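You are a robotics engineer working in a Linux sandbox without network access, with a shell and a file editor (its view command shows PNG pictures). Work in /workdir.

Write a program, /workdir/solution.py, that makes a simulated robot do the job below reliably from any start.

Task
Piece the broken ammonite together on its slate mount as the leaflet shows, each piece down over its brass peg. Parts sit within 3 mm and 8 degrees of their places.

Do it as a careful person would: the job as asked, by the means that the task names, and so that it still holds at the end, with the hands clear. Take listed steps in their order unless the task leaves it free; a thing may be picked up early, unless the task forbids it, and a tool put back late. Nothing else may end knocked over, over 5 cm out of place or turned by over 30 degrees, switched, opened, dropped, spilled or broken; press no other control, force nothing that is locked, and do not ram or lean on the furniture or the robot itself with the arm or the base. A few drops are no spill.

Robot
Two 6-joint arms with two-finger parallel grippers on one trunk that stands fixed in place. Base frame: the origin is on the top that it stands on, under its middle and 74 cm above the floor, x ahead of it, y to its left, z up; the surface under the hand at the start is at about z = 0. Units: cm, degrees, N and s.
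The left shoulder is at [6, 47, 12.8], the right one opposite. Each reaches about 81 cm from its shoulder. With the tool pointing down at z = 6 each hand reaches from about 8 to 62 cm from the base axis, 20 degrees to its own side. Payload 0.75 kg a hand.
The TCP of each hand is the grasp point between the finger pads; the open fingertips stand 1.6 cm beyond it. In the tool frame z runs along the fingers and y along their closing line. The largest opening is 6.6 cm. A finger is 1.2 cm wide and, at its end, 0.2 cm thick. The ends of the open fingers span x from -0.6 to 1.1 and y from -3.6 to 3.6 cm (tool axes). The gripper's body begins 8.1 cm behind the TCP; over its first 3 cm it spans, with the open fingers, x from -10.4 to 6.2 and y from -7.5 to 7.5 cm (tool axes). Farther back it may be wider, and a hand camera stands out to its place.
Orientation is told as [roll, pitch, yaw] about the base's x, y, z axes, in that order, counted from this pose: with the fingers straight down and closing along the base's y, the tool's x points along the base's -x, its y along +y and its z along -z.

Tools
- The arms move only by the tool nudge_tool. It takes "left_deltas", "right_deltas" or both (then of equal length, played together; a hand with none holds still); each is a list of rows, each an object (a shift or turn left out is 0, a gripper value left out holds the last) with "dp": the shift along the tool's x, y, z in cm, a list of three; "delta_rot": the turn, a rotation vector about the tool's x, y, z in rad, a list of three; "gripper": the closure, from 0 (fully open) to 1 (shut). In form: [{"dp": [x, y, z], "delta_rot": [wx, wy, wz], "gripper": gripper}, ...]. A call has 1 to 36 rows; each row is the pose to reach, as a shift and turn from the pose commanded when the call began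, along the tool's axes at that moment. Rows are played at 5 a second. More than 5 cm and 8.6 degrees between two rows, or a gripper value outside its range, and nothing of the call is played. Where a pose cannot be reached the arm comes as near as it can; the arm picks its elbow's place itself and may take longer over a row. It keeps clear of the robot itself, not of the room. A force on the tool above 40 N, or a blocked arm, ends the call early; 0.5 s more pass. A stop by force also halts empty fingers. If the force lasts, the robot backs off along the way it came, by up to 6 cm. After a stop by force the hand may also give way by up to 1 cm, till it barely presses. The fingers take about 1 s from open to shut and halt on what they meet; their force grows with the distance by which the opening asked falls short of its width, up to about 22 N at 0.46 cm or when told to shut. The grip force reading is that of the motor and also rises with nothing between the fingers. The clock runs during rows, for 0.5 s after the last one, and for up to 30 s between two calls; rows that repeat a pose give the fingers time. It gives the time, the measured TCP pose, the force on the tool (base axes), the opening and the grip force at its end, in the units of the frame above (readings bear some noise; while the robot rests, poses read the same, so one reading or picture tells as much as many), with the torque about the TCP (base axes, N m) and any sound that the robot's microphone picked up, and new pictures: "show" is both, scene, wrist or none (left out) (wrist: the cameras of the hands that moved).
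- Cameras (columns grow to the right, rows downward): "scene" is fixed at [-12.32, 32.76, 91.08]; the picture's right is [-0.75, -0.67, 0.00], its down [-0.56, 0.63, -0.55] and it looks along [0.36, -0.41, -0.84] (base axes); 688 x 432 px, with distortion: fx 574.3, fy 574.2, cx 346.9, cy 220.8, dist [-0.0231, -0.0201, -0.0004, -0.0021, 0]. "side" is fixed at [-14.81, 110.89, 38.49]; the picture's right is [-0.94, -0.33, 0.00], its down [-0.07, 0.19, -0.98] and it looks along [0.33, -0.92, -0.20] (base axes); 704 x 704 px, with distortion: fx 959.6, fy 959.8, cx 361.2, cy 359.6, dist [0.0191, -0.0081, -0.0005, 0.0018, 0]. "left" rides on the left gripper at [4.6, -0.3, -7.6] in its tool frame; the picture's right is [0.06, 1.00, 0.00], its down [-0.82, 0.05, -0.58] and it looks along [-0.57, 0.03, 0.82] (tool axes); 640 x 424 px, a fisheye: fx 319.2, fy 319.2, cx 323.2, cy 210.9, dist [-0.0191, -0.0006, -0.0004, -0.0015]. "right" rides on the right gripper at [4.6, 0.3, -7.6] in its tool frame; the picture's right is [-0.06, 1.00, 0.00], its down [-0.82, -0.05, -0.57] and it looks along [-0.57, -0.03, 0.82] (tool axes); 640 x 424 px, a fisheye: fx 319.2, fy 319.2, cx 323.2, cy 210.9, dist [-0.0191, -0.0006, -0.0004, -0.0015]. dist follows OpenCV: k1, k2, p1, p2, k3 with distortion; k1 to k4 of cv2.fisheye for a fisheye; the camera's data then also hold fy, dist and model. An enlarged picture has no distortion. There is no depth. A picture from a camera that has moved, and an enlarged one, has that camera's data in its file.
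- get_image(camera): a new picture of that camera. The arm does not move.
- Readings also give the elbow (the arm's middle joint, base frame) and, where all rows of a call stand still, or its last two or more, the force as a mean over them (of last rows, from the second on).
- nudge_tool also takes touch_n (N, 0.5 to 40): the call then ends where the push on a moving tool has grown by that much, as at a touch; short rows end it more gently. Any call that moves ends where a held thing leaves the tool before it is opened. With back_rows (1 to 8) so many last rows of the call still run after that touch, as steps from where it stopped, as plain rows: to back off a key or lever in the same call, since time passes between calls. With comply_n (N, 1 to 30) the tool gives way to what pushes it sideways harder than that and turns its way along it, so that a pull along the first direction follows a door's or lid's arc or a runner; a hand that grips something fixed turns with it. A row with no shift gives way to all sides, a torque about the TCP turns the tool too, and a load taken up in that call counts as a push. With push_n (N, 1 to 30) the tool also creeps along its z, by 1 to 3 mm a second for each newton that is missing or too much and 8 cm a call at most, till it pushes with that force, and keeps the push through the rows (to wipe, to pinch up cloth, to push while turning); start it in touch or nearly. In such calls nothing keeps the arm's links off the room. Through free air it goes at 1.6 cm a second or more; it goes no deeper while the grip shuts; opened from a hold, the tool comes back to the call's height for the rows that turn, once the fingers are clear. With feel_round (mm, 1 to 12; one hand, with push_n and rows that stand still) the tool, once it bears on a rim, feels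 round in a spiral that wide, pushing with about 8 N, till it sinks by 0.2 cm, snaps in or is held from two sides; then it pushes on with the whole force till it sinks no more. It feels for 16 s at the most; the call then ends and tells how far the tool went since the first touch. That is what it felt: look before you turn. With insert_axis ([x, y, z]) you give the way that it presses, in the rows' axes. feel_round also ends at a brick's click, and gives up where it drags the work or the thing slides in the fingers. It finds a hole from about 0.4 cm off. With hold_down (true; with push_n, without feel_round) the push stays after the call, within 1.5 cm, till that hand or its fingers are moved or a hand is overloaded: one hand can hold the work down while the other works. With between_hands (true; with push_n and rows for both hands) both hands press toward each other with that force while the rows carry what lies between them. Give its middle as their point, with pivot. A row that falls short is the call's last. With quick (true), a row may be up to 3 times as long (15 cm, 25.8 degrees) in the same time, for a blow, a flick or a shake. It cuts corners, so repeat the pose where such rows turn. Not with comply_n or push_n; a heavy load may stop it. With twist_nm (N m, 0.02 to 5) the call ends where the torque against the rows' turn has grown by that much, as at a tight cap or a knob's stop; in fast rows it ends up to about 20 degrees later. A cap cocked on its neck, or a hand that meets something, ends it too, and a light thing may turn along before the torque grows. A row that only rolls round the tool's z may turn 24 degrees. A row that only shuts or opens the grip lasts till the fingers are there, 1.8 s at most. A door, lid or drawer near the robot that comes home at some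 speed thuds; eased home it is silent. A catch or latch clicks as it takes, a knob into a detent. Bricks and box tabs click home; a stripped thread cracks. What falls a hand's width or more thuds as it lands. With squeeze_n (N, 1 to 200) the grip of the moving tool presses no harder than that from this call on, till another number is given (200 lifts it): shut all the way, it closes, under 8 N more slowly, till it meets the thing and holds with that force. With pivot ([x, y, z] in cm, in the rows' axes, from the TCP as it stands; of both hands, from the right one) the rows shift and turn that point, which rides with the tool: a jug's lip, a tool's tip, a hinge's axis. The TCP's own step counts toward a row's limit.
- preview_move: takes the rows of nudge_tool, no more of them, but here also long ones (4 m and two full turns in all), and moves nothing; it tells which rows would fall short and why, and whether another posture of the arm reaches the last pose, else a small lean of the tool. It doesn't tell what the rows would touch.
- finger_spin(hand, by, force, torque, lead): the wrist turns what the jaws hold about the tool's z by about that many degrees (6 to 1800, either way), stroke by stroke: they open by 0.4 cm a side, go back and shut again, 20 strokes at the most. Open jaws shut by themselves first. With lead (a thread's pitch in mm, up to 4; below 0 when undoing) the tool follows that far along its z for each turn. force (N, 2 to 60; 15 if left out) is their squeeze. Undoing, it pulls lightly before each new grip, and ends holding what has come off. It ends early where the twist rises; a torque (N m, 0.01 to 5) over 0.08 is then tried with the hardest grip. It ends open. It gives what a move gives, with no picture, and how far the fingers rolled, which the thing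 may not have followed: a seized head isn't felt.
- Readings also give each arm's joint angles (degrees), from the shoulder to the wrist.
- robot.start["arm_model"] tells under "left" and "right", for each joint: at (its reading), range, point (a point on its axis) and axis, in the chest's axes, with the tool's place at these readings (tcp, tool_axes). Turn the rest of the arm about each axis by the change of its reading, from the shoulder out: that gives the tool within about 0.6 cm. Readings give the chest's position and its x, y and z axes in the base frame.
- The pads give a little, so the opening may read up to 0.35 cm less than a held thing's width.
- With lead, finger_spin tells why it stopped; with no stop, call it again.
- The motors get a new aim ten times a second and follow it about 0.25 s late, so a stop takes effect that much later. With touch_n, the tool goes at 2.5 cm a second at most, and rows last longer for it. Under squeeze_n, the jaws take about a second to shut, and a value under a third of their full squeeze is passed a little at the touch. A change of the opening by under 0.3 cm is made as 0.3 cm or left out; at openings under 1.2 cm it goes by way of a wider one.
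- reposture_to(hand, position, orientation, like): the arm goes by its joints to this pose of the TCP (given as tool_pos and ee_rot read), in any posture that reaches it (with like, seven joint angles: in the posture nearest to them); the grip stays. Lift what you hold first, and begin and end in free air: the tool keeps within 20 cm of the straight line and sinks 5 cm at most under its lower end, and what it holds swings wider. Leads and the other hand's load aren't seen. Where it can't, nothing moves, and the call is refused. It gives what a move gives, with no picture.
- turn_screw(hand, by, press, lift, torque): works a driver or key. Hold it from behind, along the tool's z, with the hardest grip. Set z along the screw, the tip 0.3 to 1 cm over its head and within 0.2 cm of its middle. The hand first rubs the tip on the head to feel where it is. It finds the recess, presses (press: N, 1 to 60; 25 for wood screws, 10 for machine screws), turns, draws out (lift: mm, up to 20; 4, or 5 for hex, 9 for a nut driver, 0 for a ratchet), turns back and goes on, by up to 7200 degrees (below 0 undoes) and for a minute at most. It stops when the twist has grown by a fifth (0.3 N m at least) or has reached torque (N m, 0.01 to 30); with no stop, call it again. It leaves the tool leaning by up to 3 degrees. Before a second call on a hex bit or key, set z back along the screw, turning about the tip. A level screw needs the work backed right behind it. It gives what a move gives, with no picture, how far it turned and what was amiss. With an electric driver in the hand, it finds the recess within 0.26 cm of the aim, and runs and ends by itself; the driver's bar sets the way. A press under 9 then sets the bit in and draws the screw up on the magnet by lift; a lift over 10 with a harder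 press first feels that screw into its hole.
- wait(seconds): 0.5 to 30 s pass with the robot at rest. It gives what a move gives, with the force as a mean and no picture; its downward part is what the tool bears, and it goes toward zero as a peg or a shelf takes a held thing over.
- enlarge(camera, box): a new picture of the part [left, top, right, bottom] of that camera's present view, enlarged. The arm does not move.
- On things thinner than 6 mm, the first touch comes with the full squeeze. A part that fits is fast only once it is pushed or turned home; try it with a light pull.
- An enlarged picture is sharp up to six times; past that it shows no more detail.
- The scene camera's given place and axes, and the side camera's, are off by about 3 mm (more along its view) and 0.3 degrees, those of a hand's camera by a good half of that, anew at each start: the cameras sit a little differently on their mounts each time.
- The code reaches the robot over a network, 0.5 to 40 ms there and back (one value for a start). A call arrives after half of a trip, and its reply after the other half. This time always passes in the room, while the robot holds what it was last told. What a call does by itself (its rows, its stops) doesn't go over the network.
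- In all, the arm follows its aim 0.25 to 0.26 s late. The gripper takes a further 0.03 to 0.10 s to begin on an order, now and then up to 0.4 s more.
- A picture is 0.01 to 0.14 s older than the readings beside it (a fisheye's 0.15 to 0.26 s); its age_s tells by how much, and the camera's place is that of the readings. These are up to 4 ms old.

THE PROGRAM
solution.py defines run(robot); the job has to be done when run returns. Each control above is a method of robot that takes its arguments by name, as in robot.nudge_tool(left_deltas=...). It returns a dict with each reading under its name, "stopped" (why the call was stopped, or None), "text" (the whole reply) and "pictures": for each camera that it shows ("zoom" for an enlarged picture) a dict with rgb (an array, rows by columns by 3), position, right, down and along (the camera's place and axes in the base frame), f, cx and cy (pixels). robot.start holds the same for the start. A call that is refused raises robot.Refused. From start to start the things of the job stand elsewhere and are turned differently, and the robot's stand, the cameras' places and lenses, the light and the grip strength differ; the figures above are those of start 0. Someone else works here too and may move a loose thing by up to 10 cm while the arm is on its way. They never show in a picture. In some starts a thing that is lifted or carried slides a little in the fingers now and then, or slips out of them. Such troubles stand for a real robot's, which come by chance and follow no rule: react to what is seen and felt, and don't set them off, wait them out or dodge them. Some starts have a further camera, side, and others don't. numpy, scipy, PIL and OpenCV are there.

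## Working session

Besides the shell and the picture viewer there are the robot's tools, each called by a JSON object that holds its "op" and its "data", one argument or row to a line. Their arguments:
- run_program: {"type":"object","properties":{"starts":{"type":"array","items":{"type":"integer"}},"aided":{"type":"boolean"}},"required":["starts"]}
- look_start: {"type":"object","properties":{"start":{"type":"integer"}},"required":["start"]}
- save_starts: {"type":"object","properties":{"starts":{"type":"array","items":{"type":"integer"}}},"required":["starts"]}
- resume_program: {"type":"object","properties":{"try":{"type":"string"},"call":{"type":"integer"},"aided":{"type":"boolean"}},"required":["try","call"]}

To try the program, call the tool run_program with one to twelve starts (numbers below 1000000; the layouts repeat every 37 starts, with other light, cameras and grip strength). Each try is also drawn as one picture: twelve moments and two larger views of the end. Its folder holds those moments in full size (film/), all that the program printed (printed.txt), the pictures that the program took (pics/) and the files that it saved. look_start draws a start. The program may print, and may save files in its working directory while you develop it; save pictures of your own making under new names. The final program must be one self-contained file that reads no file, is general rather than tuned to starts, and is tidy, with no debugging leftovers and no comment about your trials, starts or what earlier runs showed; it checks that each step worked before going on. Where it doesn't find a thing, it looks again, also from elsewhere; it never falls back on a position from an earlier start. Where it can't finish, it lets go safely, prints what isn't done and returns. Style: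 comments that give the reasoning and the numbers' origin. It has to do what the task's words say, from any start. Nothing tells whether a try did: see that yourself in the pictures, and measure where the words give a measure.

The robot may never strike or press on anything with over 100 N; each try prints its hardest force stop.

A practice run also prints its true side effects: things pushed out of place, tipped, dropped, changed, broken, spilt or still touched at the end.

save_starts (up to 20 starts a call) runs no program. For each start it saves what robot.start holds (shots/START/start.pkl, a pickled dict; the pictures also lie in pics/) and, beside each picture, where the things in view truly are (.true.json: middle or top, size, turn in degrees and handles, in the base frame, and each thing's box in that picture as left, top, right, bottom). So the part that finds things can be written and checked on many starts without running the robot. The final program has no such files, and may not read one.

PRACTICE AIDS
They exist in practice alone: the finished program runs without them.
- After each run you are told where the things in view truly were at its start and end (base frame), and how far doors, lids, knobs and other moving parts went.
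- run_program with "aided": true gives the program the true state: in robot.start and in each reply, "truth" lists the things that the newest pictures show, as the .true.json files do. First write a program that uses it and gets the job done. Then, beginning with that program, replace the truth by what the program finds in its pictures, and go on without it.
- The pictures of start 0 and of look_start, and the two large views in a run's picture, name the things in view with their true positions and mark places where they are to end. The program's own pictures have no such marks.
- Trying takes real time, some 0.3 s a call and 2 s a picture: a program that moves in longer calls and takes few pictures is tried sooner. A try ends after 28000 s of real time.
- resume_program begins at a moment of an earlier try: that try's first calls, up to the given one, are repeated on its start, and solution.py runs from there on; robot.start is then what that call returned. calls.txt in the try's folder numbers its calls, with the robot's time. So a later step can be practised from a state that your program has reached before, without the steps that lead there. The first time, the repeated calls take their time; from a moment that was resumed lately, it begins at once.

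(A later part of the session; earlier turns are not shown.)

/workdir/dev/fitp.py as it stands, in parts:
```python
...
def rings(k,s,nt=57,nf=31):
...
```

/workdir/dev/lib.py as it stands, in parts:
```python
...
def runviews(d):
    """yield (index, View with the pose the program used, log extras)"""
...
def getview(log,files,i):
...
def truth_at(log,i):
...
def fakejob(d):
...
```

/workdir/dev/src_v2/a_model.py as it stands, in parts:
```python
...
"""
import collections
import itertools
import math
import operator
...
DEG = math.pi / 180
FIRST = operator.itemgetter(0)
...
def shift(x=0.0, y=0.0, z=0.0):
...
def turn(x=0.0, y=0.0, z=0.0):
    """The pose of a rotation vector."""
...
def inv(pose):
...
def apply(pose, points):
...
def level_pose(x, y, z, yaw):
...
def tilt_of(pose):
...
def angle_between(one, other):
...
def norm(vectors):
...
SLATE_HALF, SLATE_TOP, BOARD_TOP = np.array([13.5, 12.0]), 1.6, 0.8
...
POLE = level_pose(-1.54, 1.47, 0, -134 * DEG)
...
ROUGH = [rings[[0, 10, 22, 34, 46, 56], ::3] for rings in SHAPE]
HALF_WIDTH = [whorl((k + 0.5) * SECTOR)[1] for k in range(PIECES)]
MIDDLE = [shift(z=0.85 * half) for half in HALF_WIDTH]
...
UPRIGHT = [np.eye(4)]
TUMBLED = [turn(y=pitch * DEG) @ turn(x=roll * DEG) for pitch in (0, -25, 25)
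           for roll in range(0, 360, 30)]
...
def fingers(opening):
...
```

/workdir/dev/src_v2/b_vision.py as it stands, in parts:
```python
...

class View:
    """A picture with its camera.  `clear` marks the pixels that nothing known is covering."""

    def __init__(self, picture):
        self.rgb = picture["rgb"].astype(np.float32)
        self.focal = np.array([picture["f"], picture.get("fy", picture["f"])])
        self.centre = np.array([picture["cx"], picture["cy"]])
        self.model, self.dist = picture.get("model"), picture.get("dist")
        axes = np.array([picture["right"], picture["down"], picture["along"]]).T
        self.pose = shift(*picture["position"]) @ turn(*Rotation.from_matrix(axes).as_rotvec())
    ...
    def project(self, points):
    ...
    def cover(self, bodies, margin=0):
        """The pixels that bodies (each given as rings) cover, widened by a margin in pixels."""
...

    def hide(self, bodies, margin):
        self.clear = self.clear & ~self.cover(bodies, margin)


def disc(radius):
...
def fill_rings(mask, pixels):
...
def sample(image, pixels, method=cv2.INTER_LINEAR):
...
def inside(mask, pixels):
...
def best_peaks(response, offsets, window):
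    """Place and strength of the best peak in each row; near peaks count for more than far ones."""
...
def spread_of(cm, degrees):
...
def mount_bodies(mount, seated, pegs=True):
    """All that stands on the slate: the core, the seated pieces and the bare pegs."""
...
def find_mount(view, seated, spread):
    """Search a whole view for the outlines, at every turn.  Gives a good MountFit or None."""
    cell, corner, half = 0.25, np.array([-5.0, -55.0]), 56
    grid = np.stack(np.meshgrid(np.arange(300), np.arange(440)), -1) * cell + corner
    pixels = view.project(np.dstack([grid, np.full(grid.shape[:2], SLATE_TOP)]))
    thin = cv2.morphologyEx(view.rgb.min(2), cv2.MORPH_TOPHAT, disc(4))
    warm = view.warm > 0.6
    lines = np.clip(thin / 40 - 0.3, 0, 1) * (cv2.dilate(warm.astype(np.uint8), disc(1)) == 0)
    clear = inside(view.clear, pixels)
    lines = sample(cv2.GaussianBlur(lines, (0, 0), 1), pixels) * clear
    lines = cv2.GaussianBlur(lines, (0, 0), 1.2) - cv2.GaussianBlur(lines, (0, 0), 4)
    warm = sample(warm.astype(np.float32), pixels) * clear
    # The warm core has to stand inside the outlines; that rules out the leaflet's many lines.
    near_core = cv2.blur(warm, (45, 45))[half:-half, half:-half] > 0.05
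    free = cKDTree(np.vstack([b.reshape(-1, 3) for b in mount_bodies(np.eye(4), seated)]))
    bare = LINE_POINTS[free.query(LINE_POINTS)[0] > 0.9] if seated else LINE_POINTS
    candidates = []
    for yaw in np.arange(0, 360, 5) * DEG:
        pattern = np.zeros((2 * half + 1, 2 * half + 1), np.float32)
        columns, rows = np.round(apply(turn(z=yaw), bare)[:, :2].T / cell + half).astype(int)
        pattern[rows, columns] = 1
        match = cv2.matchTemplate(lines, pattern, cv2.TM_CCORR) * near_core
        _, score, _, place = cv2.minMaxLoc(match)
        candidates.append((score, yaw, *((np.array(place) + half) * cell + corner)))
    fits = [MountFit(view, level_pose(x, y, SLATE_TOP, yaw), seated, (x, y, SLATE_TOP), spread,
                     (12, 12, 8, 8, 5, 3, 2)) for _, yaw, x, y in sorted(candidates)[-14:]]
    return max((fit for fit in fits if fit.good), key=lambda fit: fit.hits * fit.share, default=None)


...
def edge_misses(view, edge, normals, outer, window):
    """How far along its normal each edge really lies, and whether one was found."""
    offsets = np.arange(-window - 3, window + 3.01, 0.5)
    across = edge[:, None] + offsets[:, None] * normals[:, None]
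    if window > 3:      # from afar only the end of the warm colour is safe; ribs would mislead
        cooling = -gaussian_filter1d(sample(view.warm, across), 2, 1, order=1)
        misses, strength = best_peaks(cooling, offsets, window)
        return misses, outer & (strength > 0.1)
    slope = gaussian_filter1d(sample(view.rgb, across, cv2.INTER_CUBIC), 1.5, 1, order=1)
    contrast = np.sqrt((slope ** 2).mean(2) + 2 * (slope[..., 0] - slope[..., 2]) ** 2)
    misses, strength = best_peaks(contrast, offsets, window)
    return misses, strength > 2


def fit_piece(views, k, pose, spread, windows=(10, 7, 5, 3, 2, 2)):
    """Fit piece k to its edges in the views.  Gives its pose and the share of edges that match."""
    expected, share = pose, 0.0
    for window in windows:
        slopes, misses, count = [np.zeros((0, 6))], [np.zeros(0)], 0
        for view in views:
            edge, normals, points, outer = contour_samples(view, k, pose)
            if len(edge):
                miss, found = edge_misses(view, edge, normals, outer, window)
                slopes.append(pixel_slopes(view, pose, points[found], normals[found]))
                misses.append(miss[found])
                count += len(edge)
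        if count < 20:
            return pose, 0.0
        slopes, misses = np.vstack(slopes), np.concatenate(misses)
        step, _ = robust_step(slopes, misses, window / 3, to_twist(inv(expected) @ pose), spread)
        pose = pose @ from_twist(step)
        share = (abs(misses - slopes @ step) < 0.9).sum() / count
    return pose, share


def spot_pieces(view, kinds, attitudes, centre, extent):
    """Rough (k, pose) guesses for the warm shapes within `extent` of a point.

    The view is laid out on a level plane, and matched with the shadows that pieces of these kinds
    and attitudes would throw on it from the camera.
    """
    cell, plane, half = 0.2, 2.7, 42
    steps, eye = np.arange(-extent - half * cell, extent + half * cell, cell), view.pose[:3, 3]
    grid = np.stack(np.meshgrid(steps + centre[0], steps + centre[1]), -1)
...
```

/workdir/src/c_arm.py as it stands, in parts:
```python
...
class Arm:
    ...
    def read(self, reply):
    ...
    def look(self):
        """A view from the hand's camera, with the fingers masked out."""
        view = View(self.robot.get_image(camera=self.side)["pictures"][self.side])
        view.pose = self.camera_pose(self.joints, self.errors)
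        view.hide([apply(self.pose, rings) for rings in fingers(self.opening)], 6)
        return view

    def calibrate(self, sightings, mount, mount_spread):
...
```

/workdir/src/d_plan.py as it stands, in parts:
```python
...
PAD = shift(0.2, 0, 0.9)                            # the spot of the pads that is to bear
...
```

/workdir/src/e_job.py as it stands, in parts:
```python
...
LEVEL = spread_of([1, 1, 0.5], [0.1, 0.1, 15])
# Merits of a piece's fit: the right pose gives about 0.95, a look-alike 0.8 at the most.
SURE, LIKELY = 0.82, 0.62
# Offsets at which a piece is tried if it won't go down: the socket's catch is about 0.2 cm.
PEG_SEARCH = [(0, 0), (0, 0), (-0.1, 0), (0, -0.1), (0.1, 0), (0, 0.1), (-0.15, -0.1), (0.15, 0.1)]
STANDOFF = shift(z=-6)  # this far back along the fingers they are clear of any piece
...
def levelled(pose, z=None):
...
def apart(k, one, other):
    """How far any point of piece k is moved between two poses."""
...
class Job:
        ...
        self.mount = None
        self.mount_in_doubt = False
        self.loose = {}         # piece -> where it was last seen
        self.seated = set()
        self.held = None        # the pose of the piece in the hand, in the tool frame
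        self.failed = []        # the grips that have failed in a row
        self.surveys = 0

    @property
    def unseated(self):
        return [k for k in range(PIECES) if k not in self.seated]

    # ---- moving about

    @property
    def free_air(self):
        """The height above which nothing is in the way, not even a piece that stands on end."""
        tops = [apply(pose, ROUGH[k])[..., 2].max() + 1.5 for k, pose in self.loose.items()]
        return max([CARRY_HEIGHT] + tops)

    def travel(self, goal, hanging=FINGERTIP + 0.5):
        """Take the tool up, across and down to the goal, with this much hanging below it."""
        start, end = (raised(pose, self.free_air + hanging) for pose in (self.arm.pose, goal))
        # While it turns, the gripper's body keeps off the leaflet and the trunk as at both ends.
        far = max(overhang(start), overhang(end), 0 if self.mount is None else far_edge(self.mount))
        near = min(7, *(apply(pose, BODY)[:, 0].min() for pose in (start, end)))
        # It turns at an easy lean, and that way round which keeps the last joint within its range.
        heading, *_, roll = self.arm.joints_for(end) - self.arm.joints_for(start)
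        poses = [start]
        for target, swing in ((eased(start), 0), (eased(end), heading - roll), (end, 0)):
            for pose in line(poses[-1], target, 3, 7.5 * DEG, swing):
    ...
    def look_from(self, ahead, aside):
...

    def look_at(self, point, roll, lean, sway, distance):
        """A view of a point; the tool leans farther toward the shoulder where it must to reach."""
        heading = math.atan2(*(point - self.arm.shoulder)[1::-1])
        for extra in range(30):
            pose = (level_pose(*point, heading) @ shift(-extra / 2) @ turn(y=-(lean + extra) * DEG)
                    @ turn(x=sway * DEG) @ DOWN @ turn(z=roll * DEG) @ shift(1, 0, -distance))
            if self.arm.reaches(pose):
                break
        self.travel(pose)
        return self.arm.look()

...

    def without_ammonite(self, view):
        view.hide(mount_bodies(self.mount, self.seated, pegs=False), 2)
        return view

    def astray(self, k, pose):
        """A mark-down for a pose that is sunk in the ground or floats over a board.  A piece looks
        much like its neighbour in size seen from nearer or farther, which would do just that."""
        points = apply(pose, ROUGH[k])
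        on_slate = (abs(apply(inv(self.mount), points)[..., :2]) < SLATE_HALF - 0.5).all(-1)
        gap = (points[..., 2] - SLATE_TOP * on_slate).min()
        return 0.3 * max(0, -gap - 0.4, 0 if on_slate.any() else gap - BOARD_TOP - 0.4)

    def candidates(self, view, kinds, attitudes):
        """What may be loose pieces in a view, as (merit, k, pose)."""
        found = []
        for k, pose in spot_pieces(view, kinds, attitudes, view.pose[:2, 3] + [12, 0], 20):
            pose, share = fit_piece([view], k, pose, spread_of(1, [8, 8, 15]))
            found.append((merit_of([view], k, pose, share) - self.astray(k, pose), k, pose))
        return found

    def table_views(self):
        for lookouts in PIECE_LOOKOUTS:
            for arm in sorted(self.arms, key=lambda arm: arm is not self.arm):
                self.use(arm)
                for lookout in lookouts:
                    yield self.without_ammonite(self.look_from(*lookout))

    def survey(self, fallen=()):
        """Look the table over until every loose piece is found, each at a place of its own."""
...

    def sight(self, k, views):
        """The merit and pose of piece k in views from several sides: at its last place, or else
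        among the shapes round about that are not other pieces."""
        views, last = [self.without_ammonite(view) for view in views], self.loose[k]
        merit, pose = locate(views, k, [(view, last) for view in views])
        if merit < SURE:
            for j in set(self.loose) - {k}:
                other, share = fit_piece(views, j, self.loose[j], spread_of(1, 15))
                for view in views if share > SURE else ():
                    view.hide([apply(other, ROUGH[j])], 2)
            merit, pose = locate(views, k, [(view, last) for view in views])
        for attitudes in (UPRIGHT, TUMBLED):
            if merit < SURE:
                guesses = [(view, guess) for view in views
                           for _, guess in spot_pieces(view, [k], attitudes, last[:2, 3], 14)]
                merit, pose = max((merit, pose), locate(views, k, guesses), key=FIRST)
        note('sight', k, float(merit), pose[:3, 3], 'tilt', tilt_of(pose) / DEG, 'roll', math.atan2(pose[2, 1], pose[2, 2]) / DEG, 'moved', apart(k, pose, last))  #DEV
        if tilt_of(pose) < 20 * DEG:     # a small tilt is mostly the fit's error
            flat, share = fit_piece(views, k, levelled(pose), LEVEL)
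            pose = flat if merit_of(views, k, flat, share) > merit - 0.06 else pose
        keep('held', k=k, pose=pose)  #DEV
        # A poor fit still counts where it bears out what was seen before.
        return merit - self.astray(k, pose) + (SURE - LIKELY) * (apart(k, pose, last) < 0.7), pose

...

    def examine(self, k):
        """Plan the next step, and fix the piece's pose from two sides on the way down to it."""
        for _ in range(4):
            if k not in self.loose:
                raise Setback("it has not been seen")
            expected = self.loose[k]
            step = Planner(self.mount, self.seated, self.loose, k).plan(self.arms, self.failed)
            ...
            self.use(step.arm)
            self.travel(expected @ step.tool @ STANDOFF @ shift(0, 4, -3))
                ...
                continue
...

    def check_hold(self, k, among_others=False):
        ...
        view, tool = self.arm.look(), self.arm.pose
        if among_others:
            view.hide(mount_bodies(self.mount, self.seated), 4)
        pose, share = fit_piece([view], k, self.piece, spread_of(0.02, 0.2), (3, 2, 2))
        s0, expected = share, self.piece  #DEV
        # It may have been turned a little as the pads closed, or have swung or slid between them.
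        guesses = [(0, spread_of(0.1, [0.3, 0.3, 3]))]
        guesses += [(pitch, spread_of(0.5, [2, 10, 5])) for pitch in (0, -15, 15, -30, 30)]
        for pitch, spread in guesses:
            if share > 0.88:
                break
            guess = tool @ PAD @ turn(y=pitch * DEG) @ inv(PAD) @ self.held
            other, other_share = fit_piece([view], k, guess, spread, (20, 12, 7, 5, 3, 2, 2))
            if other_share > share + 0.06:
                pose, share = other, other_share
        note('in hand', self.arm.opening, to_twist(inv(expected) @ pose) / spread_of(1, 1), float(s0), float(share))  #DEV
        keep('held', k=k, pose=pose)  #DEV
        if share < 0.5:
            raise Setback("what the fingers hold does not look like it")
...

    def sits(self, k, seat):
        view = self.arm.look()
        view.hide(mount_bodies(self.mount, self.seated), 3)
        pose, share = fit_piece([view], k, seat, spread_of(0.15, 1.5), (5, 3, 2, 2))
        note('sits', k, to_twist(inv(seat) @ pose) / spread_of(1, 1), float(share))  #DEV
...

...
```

View /workdir/dev/v/b.png

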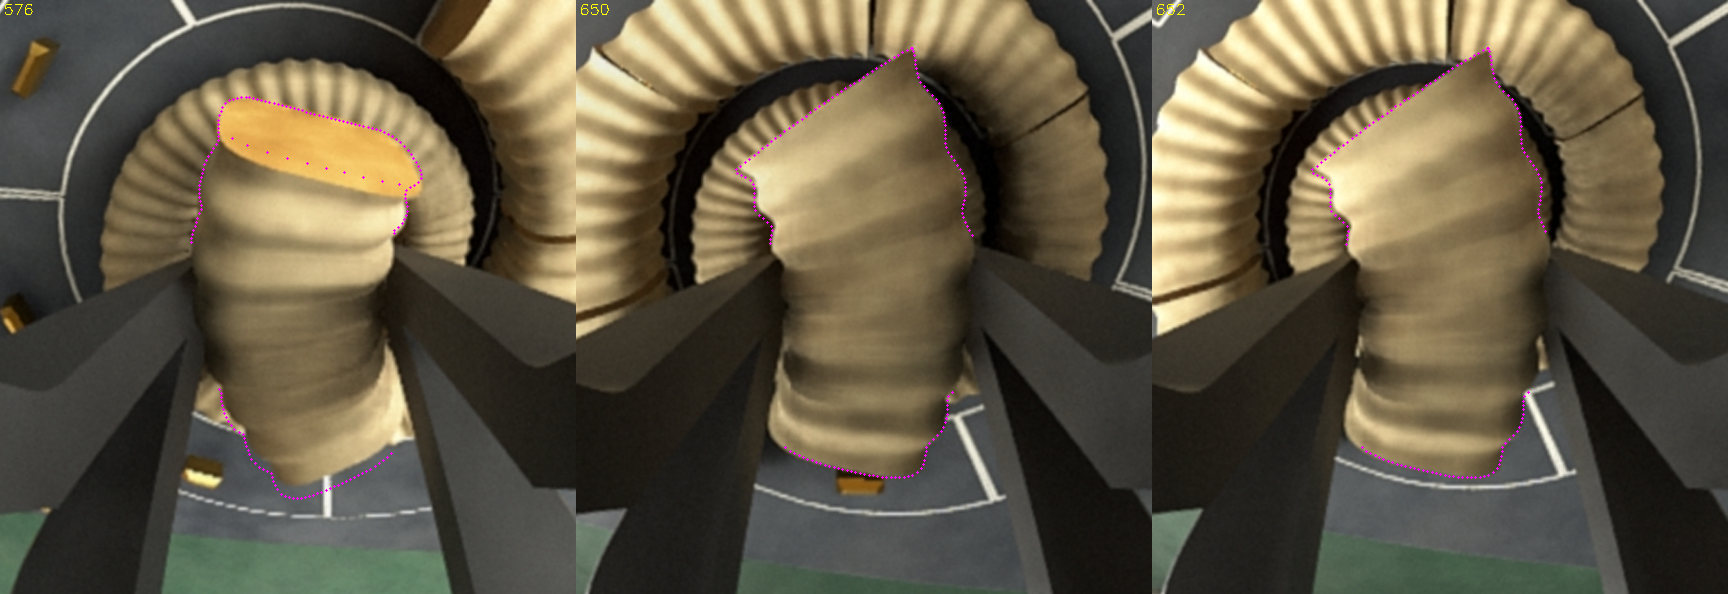

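```bash
cd /workdir; cp -r src dev/src_v3; python - <<'E'
p='src/b_vision.py'; s=open(p).read()
def rep(a,b):
    global s
    assert s.count(a)==1,(a,s.count(a))
    s=s.replace(a,b)
rep('''    def hide(self, bodies, margin):
        self.clear = self.clear & ~self.cover(bodies, margin)
''','''    def without(self, bodies, margin):
        """The same view with these bodies masked out."""
        view = copy.copy(self)
        view.clear = self.clear & ~self.cover(bodies, margin)
        return view

    def laid_out(self, centre, extent, height):
        """`warm` and `clear` on a level plane, in cells, with room for a shadow beyond `extent`."""
        steps = np.arange(-extent / CELL - SHADOW, extent / CELL + SHADOW) * CELL
        x, y = np.meshgrid(steps + centre[0], steps + centre[1])
        pixels = self.project(np.dstack([x, y, np.full(x.shape, height)]))
        clear = inside(self.clear, pixels)
        return sample(self.warm, pixels) * clear, clear

    def cast(self, points, height):
        """Where the rays through these points meet a level plane."""
        eye = self.pose[:3, 3]
        return eye[:2] + (points - eye)[..., :2] * (height - eye[2]) / (points - eye)[..., 2:]

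    def shadow(self, k, pose):
        """The cells that piece k covers on the level plane through its middle."""
        middle = (pose @ MIDDLE[k])[:3, 3]
        cells = np.zeros((2 * SHADOW + 1, 2 * SHADOW + 1), np.uint8)
        fill_rings(cells, (self.cast(apply(pose, ROUGH[k]), middle[2]) - middle[:2]) / CELL + SHADOW)
        return cells
''')
rep('''class View:
''','''CELL, SHADOW = 0.2, 42      # the size of a map's cells, and how many a piece covers to each side
# A fit looks for edges within these shrinking windows (pixels); see edge_misses.
FROM_AFAR, FROM_CLOSE = (10, 7, 5, 3, 2, 2), (3, 3, 3, 3, 2, 2)


class View:
''')
rep('''        misses, strength = best_peaks(cooling, offsets, window)
        return misses, outer & (strength > 0.1)
    slope = gaussian_filter1d(sample(view.rgb, across, cv2.INTER_CUBIC), 1.5, 1, order=1)
    contrast = np.sqrt((slope ** 2).mean(2) + 2 * (slope[..., 0] - slope[..., 2]) ** 2)
    misses, strength = best_peaks(contrast, offsets, window)
    return misses, strength > 2
''','''        misses, strength = best_peaks(cooling, offsets, window)
        found = outer & (strength > 0.1)
    else:
        slope = gaussian_filter1d(sample(view.rgb, across, cv2.INTER_CUBIC), 1.5, 1, order=1)
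        contrast = np.sqrt((slope ** 2).mean(2) + 2 * (slope[..., 0] - slope[..., 2]) ** 2)
        misses, strength = best_peaks(contrast, offsets, window)
        found = strength > 2
    return misses, found & inside(view.clear, edge + misses[:, None] * normals)
''')
rep("def fit_piece(views, k, pose, spread, windows=(10, 7, 5, 3, 2, 2)):","def fit_piece(views, k, pose, spread, windows=FROM_AFAR):")
a=s.index('def spot_pieces'); 
s=s[:a]+'''def jolts(count, spread):
    """Small random poses.  A fit can catch on a rib or a shadow; a jolt shakes it loose."""
    return map(from_twist, np.random.default_rng(0).normal(size=(count, 6)) * spread)


def turns_of(k, attitudes):
    """Poses of piece k about its middle: these attitudes at every heading."""
    return [turn(z=yaw * DEG) @ attitude @ inv(MIDDLE[k])
            for attitude in attitudes for yaw in range(0, 360, 12)]


def correlate(image, pattern):
    return cv2.matchTemplate(image, pattern.astype(np.float32), cv2.TM_CCORR)


def spot_pieces(view, kinds, attitudes, centre, extent):
    """Rough (k, pose) guesses for the warm shapes within `extent` of a point.

    The view is laid out on a level plane, and matched with the shadows that pieces of these kinds
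    and attitudes would throw on it from the camera.
    """
    plane = 2.7         # about the height of a lying piece's middle
    warm, clear = view.laid_out(centre, extent, plane)
    # Burnt-out ribs are filled in; the boards' wooden rims, narrower than any piece, are wiped out.
    warm = np.where(warm > -0.5, cv2.morphologyEx(warm, cv2.MORPH_CLOSE, disc(3)), warm)
    warm = cv2.morphologyEx(warm, cv2.MORPH_OPEN, disc(3)) * clear
    shapes = (warm[SHADOW:-SHADOW, SHADOW:-SHADOW] > 0.5).astype(np.uint8)
    guesses = []
    for left, top, width, height, area in cv2.connectedComponentsWithStats(shapes)[2][1:]:
        if not 2.5 < area * CELL ** 2 < 200:
            continue
        patch = warm[top:top + height + 2 * SHADOW, left:left + width + 2 * SHADOW]
        cells = np.dstack(np.meshgrid(range(left, left + width), range(top, top + height)))
        places = cells.reshape(-1, 2) * CELL - extent + centre
        middle = places.mean(0)
        trials = [(k, shift(*middle, plane) @ pose) for k in kinds for pose in turns_of(k, attitudes)]
        scores = []
        for k, pose in trials:
            body = view.shadow(k, pose)
            rim = cv2.dilate(body, disc(2)) - body
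            scores.append(correlate(patch, body / max(body.sum(), 1) - rim / max(rim.sum(), 1)))
        scores = np.reshape(scores, (len(trials), -1)) / 2
        while scores.max() > 0.5:
            distance = norm(places - places[scores.max(0).argmax()])
            near, best = np.where(distance < 1.5, scores, 0), []
            for i in np.argsort(-near.max(1)):
                k, pose = trials[i]
                if near[i].max() < near.max() - 0.25 or len(best) == 16:
                    break
                if all(k != j or angle_between(pose, other) > 35 * DEG for j, other in best):
                    best.append((k, shift(*places[near[i].argmax()] - middle) @ pose))
            guesses += best
            scores[:, distance < 2.2] = 0
    return guesses


def spot_on_ammonite(views, k, mount):
    """Rough poses for a piece that has fallen on the ammonite, which is masked out in the views.

    Being of the same colour, it shows only where it hides the slate between and beside the whorls.
    So the best poses are those that cover the most warmth, and no slate, in all views together.
    The place is found first, then the attitude.
    """
    centre = (mount @ POLE @ shift(z=3.4))[:3, 3]
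    for extent, attitudes in ((11, UPRIGHT), (4, TUMBLED)):
        steps = np.arange(1 - extent, extent - 1, extent / 20)
        places = centre + np.stack(np.meshgrid(steps, steps, np.linspace(-1.5, 1.5, 11)), -1)
        places = places.reshape(len(steps), -1, 3)
        maps = [(view, view.laid_out(centre, extent, centre[2])[0],
                 (view.cast(places, centre[2]) - centre[:2] + extent) / CELL) for view in views]
        found = []
        for pose in turns_of(k, attitudes):
            scores = sum(sample(correlate(warm, view.shadow(k, shift(*centre) @ pose)), cells)
                         for view, warm, cells in maps)
            found.append((scores.max(), shift(*places.reshape(-1, 3)[scores.argmax()]) @ pose))
        poses = [pose for _, pose in sorted(found, key=FIRST, reverse=True)]
        centre = (poses[0] @ MIDDLE[k])[:3, 3]
    return poses[:80]


def merit_of(views, k, pose, share):
    """The share of matching edges, marked down by as much of the piece as is out of sight."""
    points = apply(pose, ROUGH[k])
    return share * (0.6 + 0.4 * np.mean([inside(v.clear, v.project(points)) for v in views]))


def fitted(views, k, pose, windows=FROM_AFAR):
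    """The (merit, pose) of a loose piece, fitted from a rough pose."""
    pose, share = fit_piece(views, k, pose, spread_of(1, 15), windows)
    return merit_of(views, k, pose, share), pose


def best_fit(views, k, poses, windows):
    """The best (merit, pose) of piece k in the views, from several rough poses."""
    def shaken(best):
        for jolt in jolts(10, spread_of(0.15, 8)):
            if best[0] < 0.9:
                pose = best[1] @ MIDDLE[k] @ jolt @ inv(MIDDLE[k])
                best = max(best, fitted(views, k, pose, windows[1:] + windows[-1:]), key=FIRST)
        return best

    found = sorted((fitted(views, k, pose, windows) for pose in poses), key=FIRST)
    return max(map(shaken, found[-3:]), key=FIRST, default=(0.0, None))


def locate(views, k, guesses):
    """The best (merit, pose) of piece k in all the views, from (view, pose) guesses."""
    found = sorted((fitted([view], k, pose) for view, pose in guesses), key=FIRST)
    return best_fit(views, k, [pose for _, pose in found[-10:]], FROM_AFAR)

'''
rep('''match = cv2.matchTemplate(lines, pattern, cv2.TM_CCORR) * near_core
        _, score, _, place = cv2.minMaxLoc(match)''','''_, score, _, place = cv2.minMaxLoc(correlate(lines, pattern) * near_core)''')
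open(p,'w').write(s)

p='src/a_model.py'; s=open(p).read()
rep('import collections\n','import collections\nimport copy\n')
open(p,'w').write(s)

p='src/c_arm.py'; s=open(p).read()
rep('''        view.hide([apply(self.pose, rings) for rings in fingers(self.opening)], 6)
        return view
''','''        return view.without([apply(self.pose, rings) for rings in fingers(self.opening)], 6)
''')
open(p,'w').write(s)
E
grep -n "hide(" src/*.py; cat dev/t18.py; cat dev/t16.py
```

```text
src/e_job.py:137:        view.hide(mount_bodies(self.mount, self.seated, pegs=False), 2)
src/e_job.py:193:                    view.hide([apply(other, ROUGH[j])], 2)
src/e_job.py:247:            view.hide(mount_bodies(self.mount, self.seated), 4)
src/e_job.py:265:        view.hide([apply(pose, ROUGH[k])], 6)
src/e_job.py:270:        view.hide(mount_bodies(self.mount, self.seated), 3)
from lib import *
from multiprocessing import Pool
cv2.setNumThreads(1)
def one(d):
    log,files=runviews(d); J=fakejob(d); out=[]; D=tagged(log,'drop')
    for n in range(0,len(D)-2,3):
        t0=time.time(); k,at=D[n][1]['k'],D[n][1]['at']; V=[getview(log,files,i) for i,_ in D[n:n+3]]
        T=truth_at(log,D[n+2][0]); W=J.mount@inv(T.pop('mount')); t=T[k][1]
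        for v in V: v.hide([apply(J.mount,CORE)],2)
        G=[(v,p) for v in V for _,p in spot_pieces(v,[k],UPRIGHT,at[:2,3],14)]
        m,p=locate(V,k,G); m0=m
        if m<.85:
            G=[(v,p) for v in V for _,p in spot_pieces(v,[k],TUMBLED,at[:2,3],14)]
            m,p=max((m,p),locate(V,k,G),key=FIRST)
        e=norm(centre(k,p)-apply(W,np.array(t['centre']))); ok=e<1 and abs(tilt_of(p)/DEG-t['tilt'])<10
        print(d,D[n][0],k,'tilt',t['tilt'],round(tilt_of(p)/DEG),'err %.2f m0 %.2f m %.2f'%(e,m0,m),len(G),'t',round(time.time()-t0),'' if ok else 'WRONG',flush=True)
        out.append((d,[i for i,_ in D[n:n+3]],k,p,m,ok,apply(W,np.array(t['centre']))))
    return out
if __name__=='__main__':
    D=sorted(os.path.basename(x) for x in glob.glob('../runs/009*'))
    with Pool(2) as P: R=sum(P.map(one,D,1),[])
    pickle.dump(R,open('t18.pkl','wb'))
import lib
from lib import *
from multiprocessing import Pool
cv2.setNumThreads(1)
def warm(v,var):
    if var<0: return
    red, green, blue = cv2.split(cv2.GaussianBlur(v.rgb, (0, 0), 0.8))
    brightness = (red + green + blue) / 3 + 10
    grey = blue + brightness * np.percentile(((red - blue) / brightness)[v.clear0], 15)
    white = np.percentile(red[v.clear0], 99.9)
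    grey, divide = np.minimum(grey, white), np.interp(brightness, [10, 120, 230], [12, 40, 44])
    room=white-grey
    if var==0: w=2.5*(red-grey-np.minimum(divide,room/2))/divide
    if var==1: d=np.minimum(divide,room*.7); w=2.5*(red-grey-d)/np.maximum(d,20)
    if var==2: w=np.maximum(2.5*((red-grey)/divide-1), np.interp(red/white,[.92,.98],[-1,0.2])+np.interp(red/white,[.92,.98],[0,1])*(red-grey)/40)
    if var==3: d=np.minimum(divide,room*.7); w=2.5*(red-grey-d+3*(1-d/divide))/np.maximum(d,15)
    v.warm=np.clip(w,-1,1).astype(np.float32)
def one(a):
    d,var,sp,win=a; log,files=runviews(d); J=fakejob(d); out=[]
    for tag in ('survey','near'):
      for i,e in tagged(log,tag):
        v=getview(log,files,i); v.clear0=loadv(files[i]).clear; warm(v,var); T=truth_at(log,i); W=J.mount@inv(T.pop('mount'))
        v.hide([apply(J.mount,CORE)],2)
        G=spot_pieces(v,range(9),[np.eye(4)],v.pose[:2,3]+[12,0],20) if tag=='survey' else spot_pieces(v,[e['k']],[np.eye(4)],(W@T[e['k']][0])[:2,3],5)
        F=[]
        for k,pose in G:
            pose,share=fit_piece([v],k,pose,sp,windows=win)
            iv=inside(v.clear,v.project(apply(pose,ROUGH[k]))).mean(); low=apply(pose,ROUGH[k])[...,2].min()
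            F.append((share*(.5+.5*iv)-.3*max(0,-.4-low,low-J.ground(pose)-.4),k,pose))
        for k,(p,t) in T.items():
            p=W@p
            if tag=='near' and k!=e['k']: continue
            if inside(v.clear,v.project(apply(p,ROUGH[k]))).mean()<(.95 if tag=='survey' else .6) or (tag=='survey' and (abs(p[:2,3]-v.pose[:2,3]-[12,0])>18).any()): continue
            c=[f for f in F if norm(centre(f[1],f[2])[:2]-centre(k,p)[:2])<2.5]
            m,j,q=max(c,key=lambda f:f[0]) if c else (0,-1,None)
            ok=j==k and angle_between(q,p)<25*DEG
            out.append((d,tag,i,k,j,ok,m))
    return out
if __name__=='__main__':
    D=sorted(os.path.basename(x) for x in glob.glob('../runs/009*'))
    A=spread_of([1,1,.8],[5,5,15]); W0=(10,7,5,3,2,2)
    for var,sp,win in eval(sys.argv[1]):
        t=time.time()
        with Pool(2) as P: R=sum(P.map(one,[(d,var,sp,win) for d in D]),[])
        print(var,win,'n',len(R),'ok>.8',sum(r[5] and r[6]>.8 for r in R),'ok>.6',sum(r[5] and r[6]>.6 for r in R),'wrong>.55',sum((not r[5]) and r[6]>.55 for r in R),'t',round(time.time()-t))
        print('   ',[(r[0][-3:],r[2],r[3],r[4],round(float(r[6]),2)) for r in R if not(r[5] and r[6]>.6)])
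```

```bash
cd /workdir; python - <<'E'
p='src/b_vision.py'; s=open(p).read()
def rep(a,b):
    global s
    assert s.count(a)==1,(a,s.count(a))
    s=s.replace(a,b)
rep("windows[1:] + windows[-1:]","windows[1:3] + FROM_CLOSE[2:]")
open(p,'w').write(s)

p='src/e_job.py'; s=open(p).read()
rep('''    def without_ammonite(self, view):
        view.hide(mount_bodies(self.mount, self.seated, pegs=False), 2)
        return view

    def astray(self, k, pose):
        """A mark-down for a pose that is sunk in the ground or floats over a board.  A piece looks
        much like its neighbour in size seen from nearer or farther, which would do just that."""
        points = apply(pose, ROUGH[k])
        on_slate = (abs(apply(inv(self.mount), points)[..., :2]) < SLATE_HALF - 0.5).all(-1)
        gap = (points[..., 2] - SLATE_TOP * on_slate).min()
        return 0.3 * max(0, -gap - 0.4, 0 if on_slate.any() else gap - BOARD_TOP - 0.4)
''','''    @property
    def ammonite(self):
        return mount_bodies(self.mount, self.seated, pegs=False)

    def astray(self, k, pose):
        """A mark-down for a pose that floats over a board or is sunk in the ground or the ammonite.
        A piece looks much like its neighbour in size seen from nearer or farther, which would
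        do just that."""
        points = apply(pose, ROUGH[k])
        on_slate = (abs(apply(inv(self.mount), points)[..., :2]) < SLATE_HALF - 0.5).all(-1)
        gap = (points[..., 2] - SLATE_TOP * on_slate).min()
        floating = 0 if on_slate.any() else gap - BOARD_TOP
        to_spine = min(norm(rings.mean(1) - points.mean((0, 1))).min() for rings in self.ammonite)
        return 0.3 * max(0, floating - 0.4, -gap - 0.4, HALF_WIDTH[k] + 0.3 - to_spine)
''')
rep('''            pose, share = fit_piece([view], k, pose, spread_of(1, [8, 8, 15]))
''','''            pose, share = fit_piece([view], k, pose, spread_of(1, [8, 8, 15]))
''')
rep("yield self.without_ammonite(self.look_from(*lookout))","yield self.look_from(*lookout).without(self.ammonite, 2)")
a=s.index("    def sight(self"); b=s.index("    def examine(self")
s=s[:a]+'''    def sight(self, k, whole):
        """The merit and pose of piece k in views from several sides: at its last place, or else
        among the shapes round about that are not other pieces, or else on top of the ammonite."""
        views, last = [view.without(self.ammonite, 2) for view in whole], self.loose[k]
        merit, pose = locate(views, k, [(view, last) for view in views])
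        if merit < SURE:
            for j in set(self.loose) - {k}:
                other, share = fit_piece(views, j, self.loose[j], spread_of(1, 15))
                if share > SURE:
                    views = [view.without([apply(other, ROUGH[j])], 2) for view in views]
            merit, pose = locate(views, k, [(view, last) for view in views])
        for attitudes in (UPRIGHT, TUMBLED):
            if merit < SURE:
                guesses = [(view, guess) for view in views
                           for _, guess in spot_pieces(view, [k], attitudes, last[:2, 3], 14)]
                merit, pose = max((merit, pose), locate(views, k, guesses), key=FIRST)
        if tilt_of(pose) < 20 * DEG:     # a small tilt is mostly the fit's error
            flat, share = fit_piece(views, k, levelled(pose), LEVEL)
            pose = flat if merit_of(views, k, flat, share) > merit - 0.06 else pose
        if merit < SURE:
            guesses = [fitted(views, k, guess, (5, 5, 3, 3, 2))[1]
                       for guess in spot_on_ammonite(views, k, self.mount)]
            bare_merit, on_top = best_fit(whole, k, guesses + [pose, last], FROM_CLOSE)
            note('on top?', float(merit), float(bare_merit), on_top[:3, 3], self.astray(k, on_top))  #DEV
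            merit, pose = max((merit, pose), (bare_merit + SHELL_ON_SHELL, on_top), key=FIRST)
        note('sight', k, float(merit), pose[:3, 3], 'tilt', tilt_of(pose) / DEG, 'roll', math.atan2(pose[2, 1], pose[2, 2]) / DEG, 'moved', apart(k, pose, last))  #DEV
        keep('held', k=k, pose=pose)  #DEV
        # A poor fit still counts where it bears out what was seen before.
        return merit - self.astray(k, pose) + (SURE - LIKELY) * (apart(k, pose, last) < 0.7), pose

    def search(self, k):
        """Look from three sides at the piece's last place, then at the ammonite, and then look the
        whole table over."""
        for place in (self.loose[k] @ MIDDLE[k], self.mount @ POLE) if k in self.loose else ():
            rolls = (-110, 0, 110) if self.arm.joints[5] < 0 else (110, 0, -110)
            views = [self.look_at(place[:3, 3], roll, 10, 0, 16, back=4.5) for roll in rolls]
            merit, pose = self.sight(k, views)
            if merit > LIKELY:
                self.loose[k] = pose
            if merit > SURE:
                return
        self.survey([k])

'''+s[b:]
rep('''    def look_at(self, point, roll, lean, sway, distance):
        """A view of a point; the tool leans farther toward the shoulder where it must to reach."""''','''    def look_at(self, point, roll, lean, sway, distance, back=1):
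        """A view of a point; the tool leans farther toward the shoulder where it must to reach."""''')
rep("@ shift(1, 0, -distance))","@ shift(back, 0, -distance))")
rep('''SURE, LIKELY = 0.82, 0.62
''','''SURE, LIKELY = 0.82, 0.62
SHELL_ON_SHELL = 0.1    # the share of a piece's edges that is lost to sight against the ammonite
''')
a=s.index("        if among_others:"); b=s.index("        note('in hand'")
s=s[:a]+'''        if among_others:
            view = view.without(mount_bodies(self.mount, self.seated), 4)
        pose, share = fit_piece([view], k, self.piece, spread_of(0.02, 0.2), (3, 2, 2))
        s0, expected = share, self.piece  #DEV
        # It may have been turned a little as the pads closed, or have swung or slid between them.
        far, loose = (20, 12, 7, 5, 3, 2, 2), spread_of(0.5, [2, 10, 5])
        guesses = [(np.eye(4), spread_of(0.1, [0.3, 0.3, 3]), far)]
        guesses += [(turn(y=pitch * DEG), loose, far) for pitch in (0, -15, 15, -30, 30)]
        guesses += [(jolt, loose, FROM_CLOSE) for jolt in jolts(20, spread_of(0.1, [2, 5, 2]))]
        for slip, spread, windows in guesses:
            if share > (0.88 if windows is far else 0.75):
                break
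            guess = tool @ PAD @ slip @ inv(PAD) @ self.held
            other, other_share = fit_piece([view], k, guess, spread, windows)
            if other_share > share + 0.06:
                pose, share = other, other_share
'''+s[b:]
rep('''        view.hide([apply(pose, ROUGH[k])], 6)
        return view
''','''        return view.without([apply(pose, ROUGH[k])], 6)
''')
rep('''        view = self.arm.look()
        view.hide(mount_bodies(self.mount, self.seated), 3)
''','''        view = self.arm.look().without(mount_bodies(self.mount, self.seated), 3)
''')
open(p,'w').write(s)
E
cat >> dev/lib.py <<'E'
def _hide(v,b,m): v.clear=v.without(b,m).clear
View.hide=_hide
def note(*a): NOTES.append(' '.join(f'{x:.2f}' if isinstance(x,float) else str(x) for x in a))
def keep(*a,**k): pass
NOTES=[]
E
cd dev; cat > t27.py <<'E'
from lib import *
import re
from multiprocessing import Pool
cv2.setNumThreads(1)
def one(a):
    d,i,k,old=a; log,files=runviews(d); J=fakejob(d); J.seated=set(range(k)); T=truth_at(log,i); W=J.mount@inv(T.pop('mount'))
    I=[j for j in (i-4,i-2,i) if j in files]
    if 'held' in log[I[0]][3] or 'sits' in log[I[0]][3]: I=I[1:]
    V=[getview(log,files,j) for j in I]; t=T[k][1]
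    J.loose={j:W@p for j,(p,_) in T.items() if j>=k}
    J.loose[k]=level_pose(*(J.loose[k][:2,3]+[2,1.5]),1.6,1.0); t0=time.time(); del NOTES[:]
    m,p=J.sight(k,V); e=norm(centre(k,p)-apply(W,np.array(t['centre'])))
    print(d,i,k,len(V),'old',old,'new %.2f err %.2f'%(m,e),'tilt',t['tilt'],round(tilt_of(p)/DEG),'z',t['centre'][2],'t',round(time.time()-t0),NOTES[0] if len(NOTES)>1 else '',flush=True)
if __name__=='__main__':
    A=[]
    for d in sorted(os.path.basename(p) for a in sys.argv[2:] for p in glob.glob(f'../runs/{a}*')):
        for l in open(f'../runs/{d}/notes.txt'):
            m=re.match(r'\[(\d+)\] sight (\d) ([\d.]+)',l)
            if m and float(m[3])<float(sys.argv[1]): A.append((d,int(m[1]),int(m[2]),m[3]))
    with Pool(2) as P: P.map(one,A,1)
E
python t24.py 012 | head -4; timeout 570 python t27.py 0.82 011_start116 011_start118 012
```

```text
[0.96 0.2  0.91 0.81 0.53 0.29 0.53 0.27]
[0.82 0.05 0.41 0.16 0.32 0.04 0.04 0.04]
[1.   0.36 1.   1.05 0.99 0.65 0.89 0.43]
[105, 0, 4, 18] 105
011_start116 175 1 2 old 0.81 new 0.94 err 0.20 tilt 0 8 z 2.7 t 11 on top? 0.81 0.84 [32.78 -9.81  1.45] 0.00
011_start116 105 0 3 old 0.81 new 0.95 err 0.15 tilt 0 6 z 2.6 t 15 on top? 0.76 0.85 [30.14  1.83  1.64] 0.00
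011_start116 361 4 2 old 0.48 new 0.61 err 44.41 tilt 0 45 z 2.2 t 7 on top? 0.48 0.51 [34.06 14.34  3.59] 0.00
011_start116 529 6 2 old 0.42 new 0.58 err 3.08 tilt 90 129 z 5.1 t 12 on top? 0.44 0.48 [33.15 -6.02  8.14] 0.00
011_start116 574 6 3 old 0.40 new 0.93 err 0.06 tilt 15 14 z 5.1 t 14 on top? 0.27 0.83 [31.66 -1.02  3.46] 0.00
011_start116 629 6 2 old 0.24 new 0.96 err 0.16 tilt 15 15 z 5.1 t 9 on top? 0.46 0.86 [31.73 -0.95  3.56] 0.00
011_start116 635 6 3 old 0.38 new 0.97 err 0.08 tilt 15 15 z 5.1 t 15 on top? 0.14 0.87 [31.71 -0.94  3.46] 0.00
011_start116 689 6 3 old 0.15 new 0.88 err 0.14 tilt 15 15 z 5.1 t 13 on top? 0.30 0.78 [31.71 -0.95  3.54] 0.00
011_start116 749 6 3 old 0.34 new 0.86 err 0.15 tilt 15 15 z 5.1 t 13 on top? 0.28 0.76 [31.71 -0.97  3.54] 0.00
011_start116 695 6 3 old 0.38 new 0.98 err 0.09 tilt 15 14 z 5.1 t 14 on top? 0.19 0.88 [31.72 -0.91  3.44] 0.00
011_start116 809 6 3 old 0.24 new 0.90 err 0.16 tilt 15 15 z 5.1 t 13 on top? 0.27 0.80 [31.73 -0.97  3.55] 0.00
011_start116 755 6 3 old 0.33 new 0.98 err 0.13 tilt 15 15 z 5.1 t 14 on top? 0.31 0.88 [31.73 -0.92  3.52] 0.00
011_start116 815 6 3 old 0.29 new 1.02 err 0.13 tilt 15 15 z 5.1 t 14 on top? 0.18 0.92 [31.69 -0.93  3.53] 0.00
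011_start116 873 6 3 old 0.30 new 0.96 err 0.09 tilt 15 15 z 5.1 t 14 on top? 0.18 0.86 [31.71 -0.91  3.42] 0.00
011_start116 927 6 3 old 0.22 new 0.92 err 0.17 tilt 15 16 z 5.1 t 14 on top? 0.28 0.82 [31.73 -1.    3.56] 0.00
011_start116 933 6 3 old 0.41 new 1.00 err 0.17 tilt 15 16 z 5.1 t 14 on top? 0.14 0.90 [31.71 -0.94  3.56] 0.00
011_start116 987 6 3 old 0.42 new 0.91 err 0.14 tilt 15 15 z 5.1 t 11 on top? 0.19 0.81 [31.73 -0.96  3.54] 0.00
011_start116 993 6 3 old 0.45 new 0.97 err 0.17 tilt 15 15 z 5.1 t 14 on top? 0.31 0.87 [31.72 -0.9   3.54] 0.00
011_start116 1001 6 3 old 0.43 new 1.00 err 0.09 tilt 15 15 z 5.1 t 14 on top? 0.28 0.90 [31.69 -0.94  3.48] 0.00
011_start116 1009 6 3 old 0.68 new 0.95 err 0.11 tilt 15 14 z 5.1 t 13 on top? 0.23 0.85 [31.73 -0.94  3.43] 0.00
011_start116 1017 6 3 old 0.63 new 0.96 err 0.10 tilt 15 15 z 5.1 t 13 on top? 0.19 0.86 [31.71 -0.93  3.48] 0.00
011_start116 1021 6 2 old 0.72 new 0.98 err 0.23 tilt 15 15 z 5.1 t 12 on top? 0.48 0.88 [31.8  -1.03  3.6 ] 0.00
011_start116 1027 6 3 old 0.64 new 0.97 err 0.11 tilt 15 15 z 5.1 t 14 on top? 0.14 0.87 [31.72 -0.95  3.49] 0.00
011_start116 1032 6 2 old 0.66 new 0.80 err 0.22 tilt 15 14 z 5.1 t 12 on top? 0.58 0.70 [31.8  -0.93  3.58] 0.00
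011_start118 401 3 2 old 0.60 new 0.35 err 0.91 tilt 96 66 z 1.4 t 9 on top? 0.56 0.53 [25.3   8.65  1.03] 0.29
011_start118 515 4 3 old 0.68 new 1.02 err 0.09 tilt 4 4 z 4.5 t 12 on top? 0.24 0.92 [34.85 -3.28  3.17] 0.00
011_start118 569 4 3 old 0.68 new 0.96 err 0.08 tilt 4 5 z 4.5 t 13 on top? 0.25 0.86 [34.89 -3.28  3.14] 0.00
011_start118 591 4 3 old 0.67 new 1.00 err 0.05 tilt 5 6 z 4.5 t 14 on top? 0.26 0.90 [34.89 -4.01  3.11] 0.00
011_start118 645 4 3 old 0.69 new 1.03 err 0.05 tilt 5 3 z 4.5 t 12 on top? 0.34 0.93 [34.83 -3.92  3.12] 0.00
011_start118 687 5 3 old 0.66 new 0.96 err 0.19 tilt 4 5 z 4.9 t 14 on top? 0.24 0.86 [33.3  -3.88  3.44] 0.00
011_start118 726 5 3 old 0.07 new 0.78 err 0.21 tilt 4 4 z 4.9 t 9 on top? 0.28 0.68 [33.34 -3.83  3.26] 0.00
011_start118 732 5 3 old 0.39 new 0.28 err 2.20 tilt 4 8 z 4.9 t 5 on top? 0.00 0.46 [35.06 -2.63  1.58] 0.28
011_start118 786 5 3 old 0.05 new 0.49 err 4.01 tilt 4 11 z 4.9 t 7 on top? 0.27 0.44 [31.67 -6.34  2.71] 0.05
011_start118 792 5 3 old 0.08 new 0.17 err 1.87 tilt 4 40 z 4.9 t 5 on top? 0.00 0.39 [35.31 -2.86  2.08] 0.32
011_start118 846 5 3 old 0.11 new 0.15 err 5.97 tilt 4 39 z 4.9 t 7 on top? 0.38 0.42 [36.6  -8.1   0.79] 0.37
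011_start118 852 5 3 old 0.43 new 0.33 err 2.62 tilt 4 24 z 4.9 t 5 on top? 0.00 0.42 [35.69 -1.99  1.89] 0.20
011_start118 912 5 3 old 0.28 new 0.50 err 3.01 tilt 4 22 z 4.9 t 5 on top? 0.00 0.61 [35.17 -1.9   2.26] 0.21
011_start118 906 5 3 old 0.08 new 0.65 err 1.60 tilt 4 175 z 4.9 t 10 on top? 0.26 0.55 [33.2  -4.29  6.1 ] 0.00
011_start118 920 5 3 old 0.39 new 0.48 err 2.36 tilt 4 17 z 4.9 t 6 on top? 0.00 0.46 [35.58 -2.29  2.25] 0.08
011_start118 928 5 3 old 0.23 new 0.31 err 2.49 tilt 4 5 z 4.9 t 5 on top? 0.00 0.43 [35.21 -2.53  1.71] 0.22
011_start118 936 5 3 old 0.39 new 0.52 err 2.11 tilt 4 65 z 4.9 t 5 on top? 0.00 0.54 [36.07 -2.9   3.28] 0.12
011_start118 944 5 3 old 0.27 new 0.35 err 2.99 tilt 4 17 z 4.9 t 5 on top? 0.00 0.44 [35.17 -1.75  2.24] 0.19
012_start119 104 2 2 old 0.74 new 0.79 err 0.23 tilt 0 10 z 2.0 t 15 on top? 0.73 0.69 [ 25.67 -29.26   0.78] 0.00
012_start121 173 1 3 old 0.80 new 0.94 err 0.17 tilt 0 3 z 2.7 t 17 on top? 0.79 0.84 [ 30.67 -10.97   1.54] 0.00
012_start122 240 6 2 old 0.75 new 0.82 err 0.30 tilt 0 4 z 2.5 t 9 on top? 0.74 0.72 [26.96 22.25  0.87] 0.00
012_start123 239 5 2 old 0.72 new 0.80 err 0.07 tilt 0 1 z 2.4 t 9 on top? 0.73 0.70 [ 22.05 -32.92   0.85] 0.00
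012_start123 68 0 3 old 0.45 new 0.64 err 6.13 tilt 0 2 z 1.8 t 13 on top? 0.54 0.54 [38.42 14.66  0.76] 0.00
012_start124 212 4 2 old 0.48 new 0.58 err 7.97 tilt 0 1 z 2.2 t 8 on top? 0.48 0.48 [ 35.11 -35.46   0.88] 0.00
012_start124 352 8 2 old 0.81 new 0.88 err 0.32 tilt 13 12 z 2.5 t 11 on top? 0.81 0.78 [ 48.01 -39.72   0.66] 0.00
012_start127 286 6 2 old 0.33 new 0.46 err 24.10 tilt 177 137 z 1.6 t 6 on top? 0.00 0.36 [29.74  0.72  6.1 ] 0.00
012_start126 146 3 2 old 0.50 new 0.74 err 39.62 tilt 0 124 z 2.1 t 11 on top? 0.50 0.64 [ 26.48 -17.16   4.2 ] 0.00
012_start127 316 6 2 old 0.33 new -0.36 err 13.27 tilt 172 97 z 3.2 t 13 on top? 0.33 0.36 [32.17 -9.29  2.27] 0.81
012_start127 349 6 2 old 0.79 new 0.68 err 15.47 tilt 90 2 z 3.5 t 20 on top? 0.66 0.67 [38.77 24.21  1.61] 0.09
012_start128 301 8 2 old 0.76 new 0.90 err 0.40 tilt 0 3 z 2.8 t 10 on top? 0.76 0.80 [ 35.82 -39.61   0.75] 0.00
012_start127 469 6 3 old 0.81 new 0.66 err 15.61 tilt 90 3 z 3.5 t 26 on top? 0.65 0.64 [38.77 24.38  1.62] 0.08
012_start129 87 1 2 old 0.63 new 0.73 err 0.35 tilt 0 1 z 1.9 t 8 on top? 0.63 0.63 [26.08 29.94  0.82] 0.00
012_start130 206 5 2 old 0.77 new 0.86 err 0.10 tilt 0 1 z 1.6 t 13 on top? 0.77 0.76 [ 16.37 -26.71   0.12] 0.00
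```

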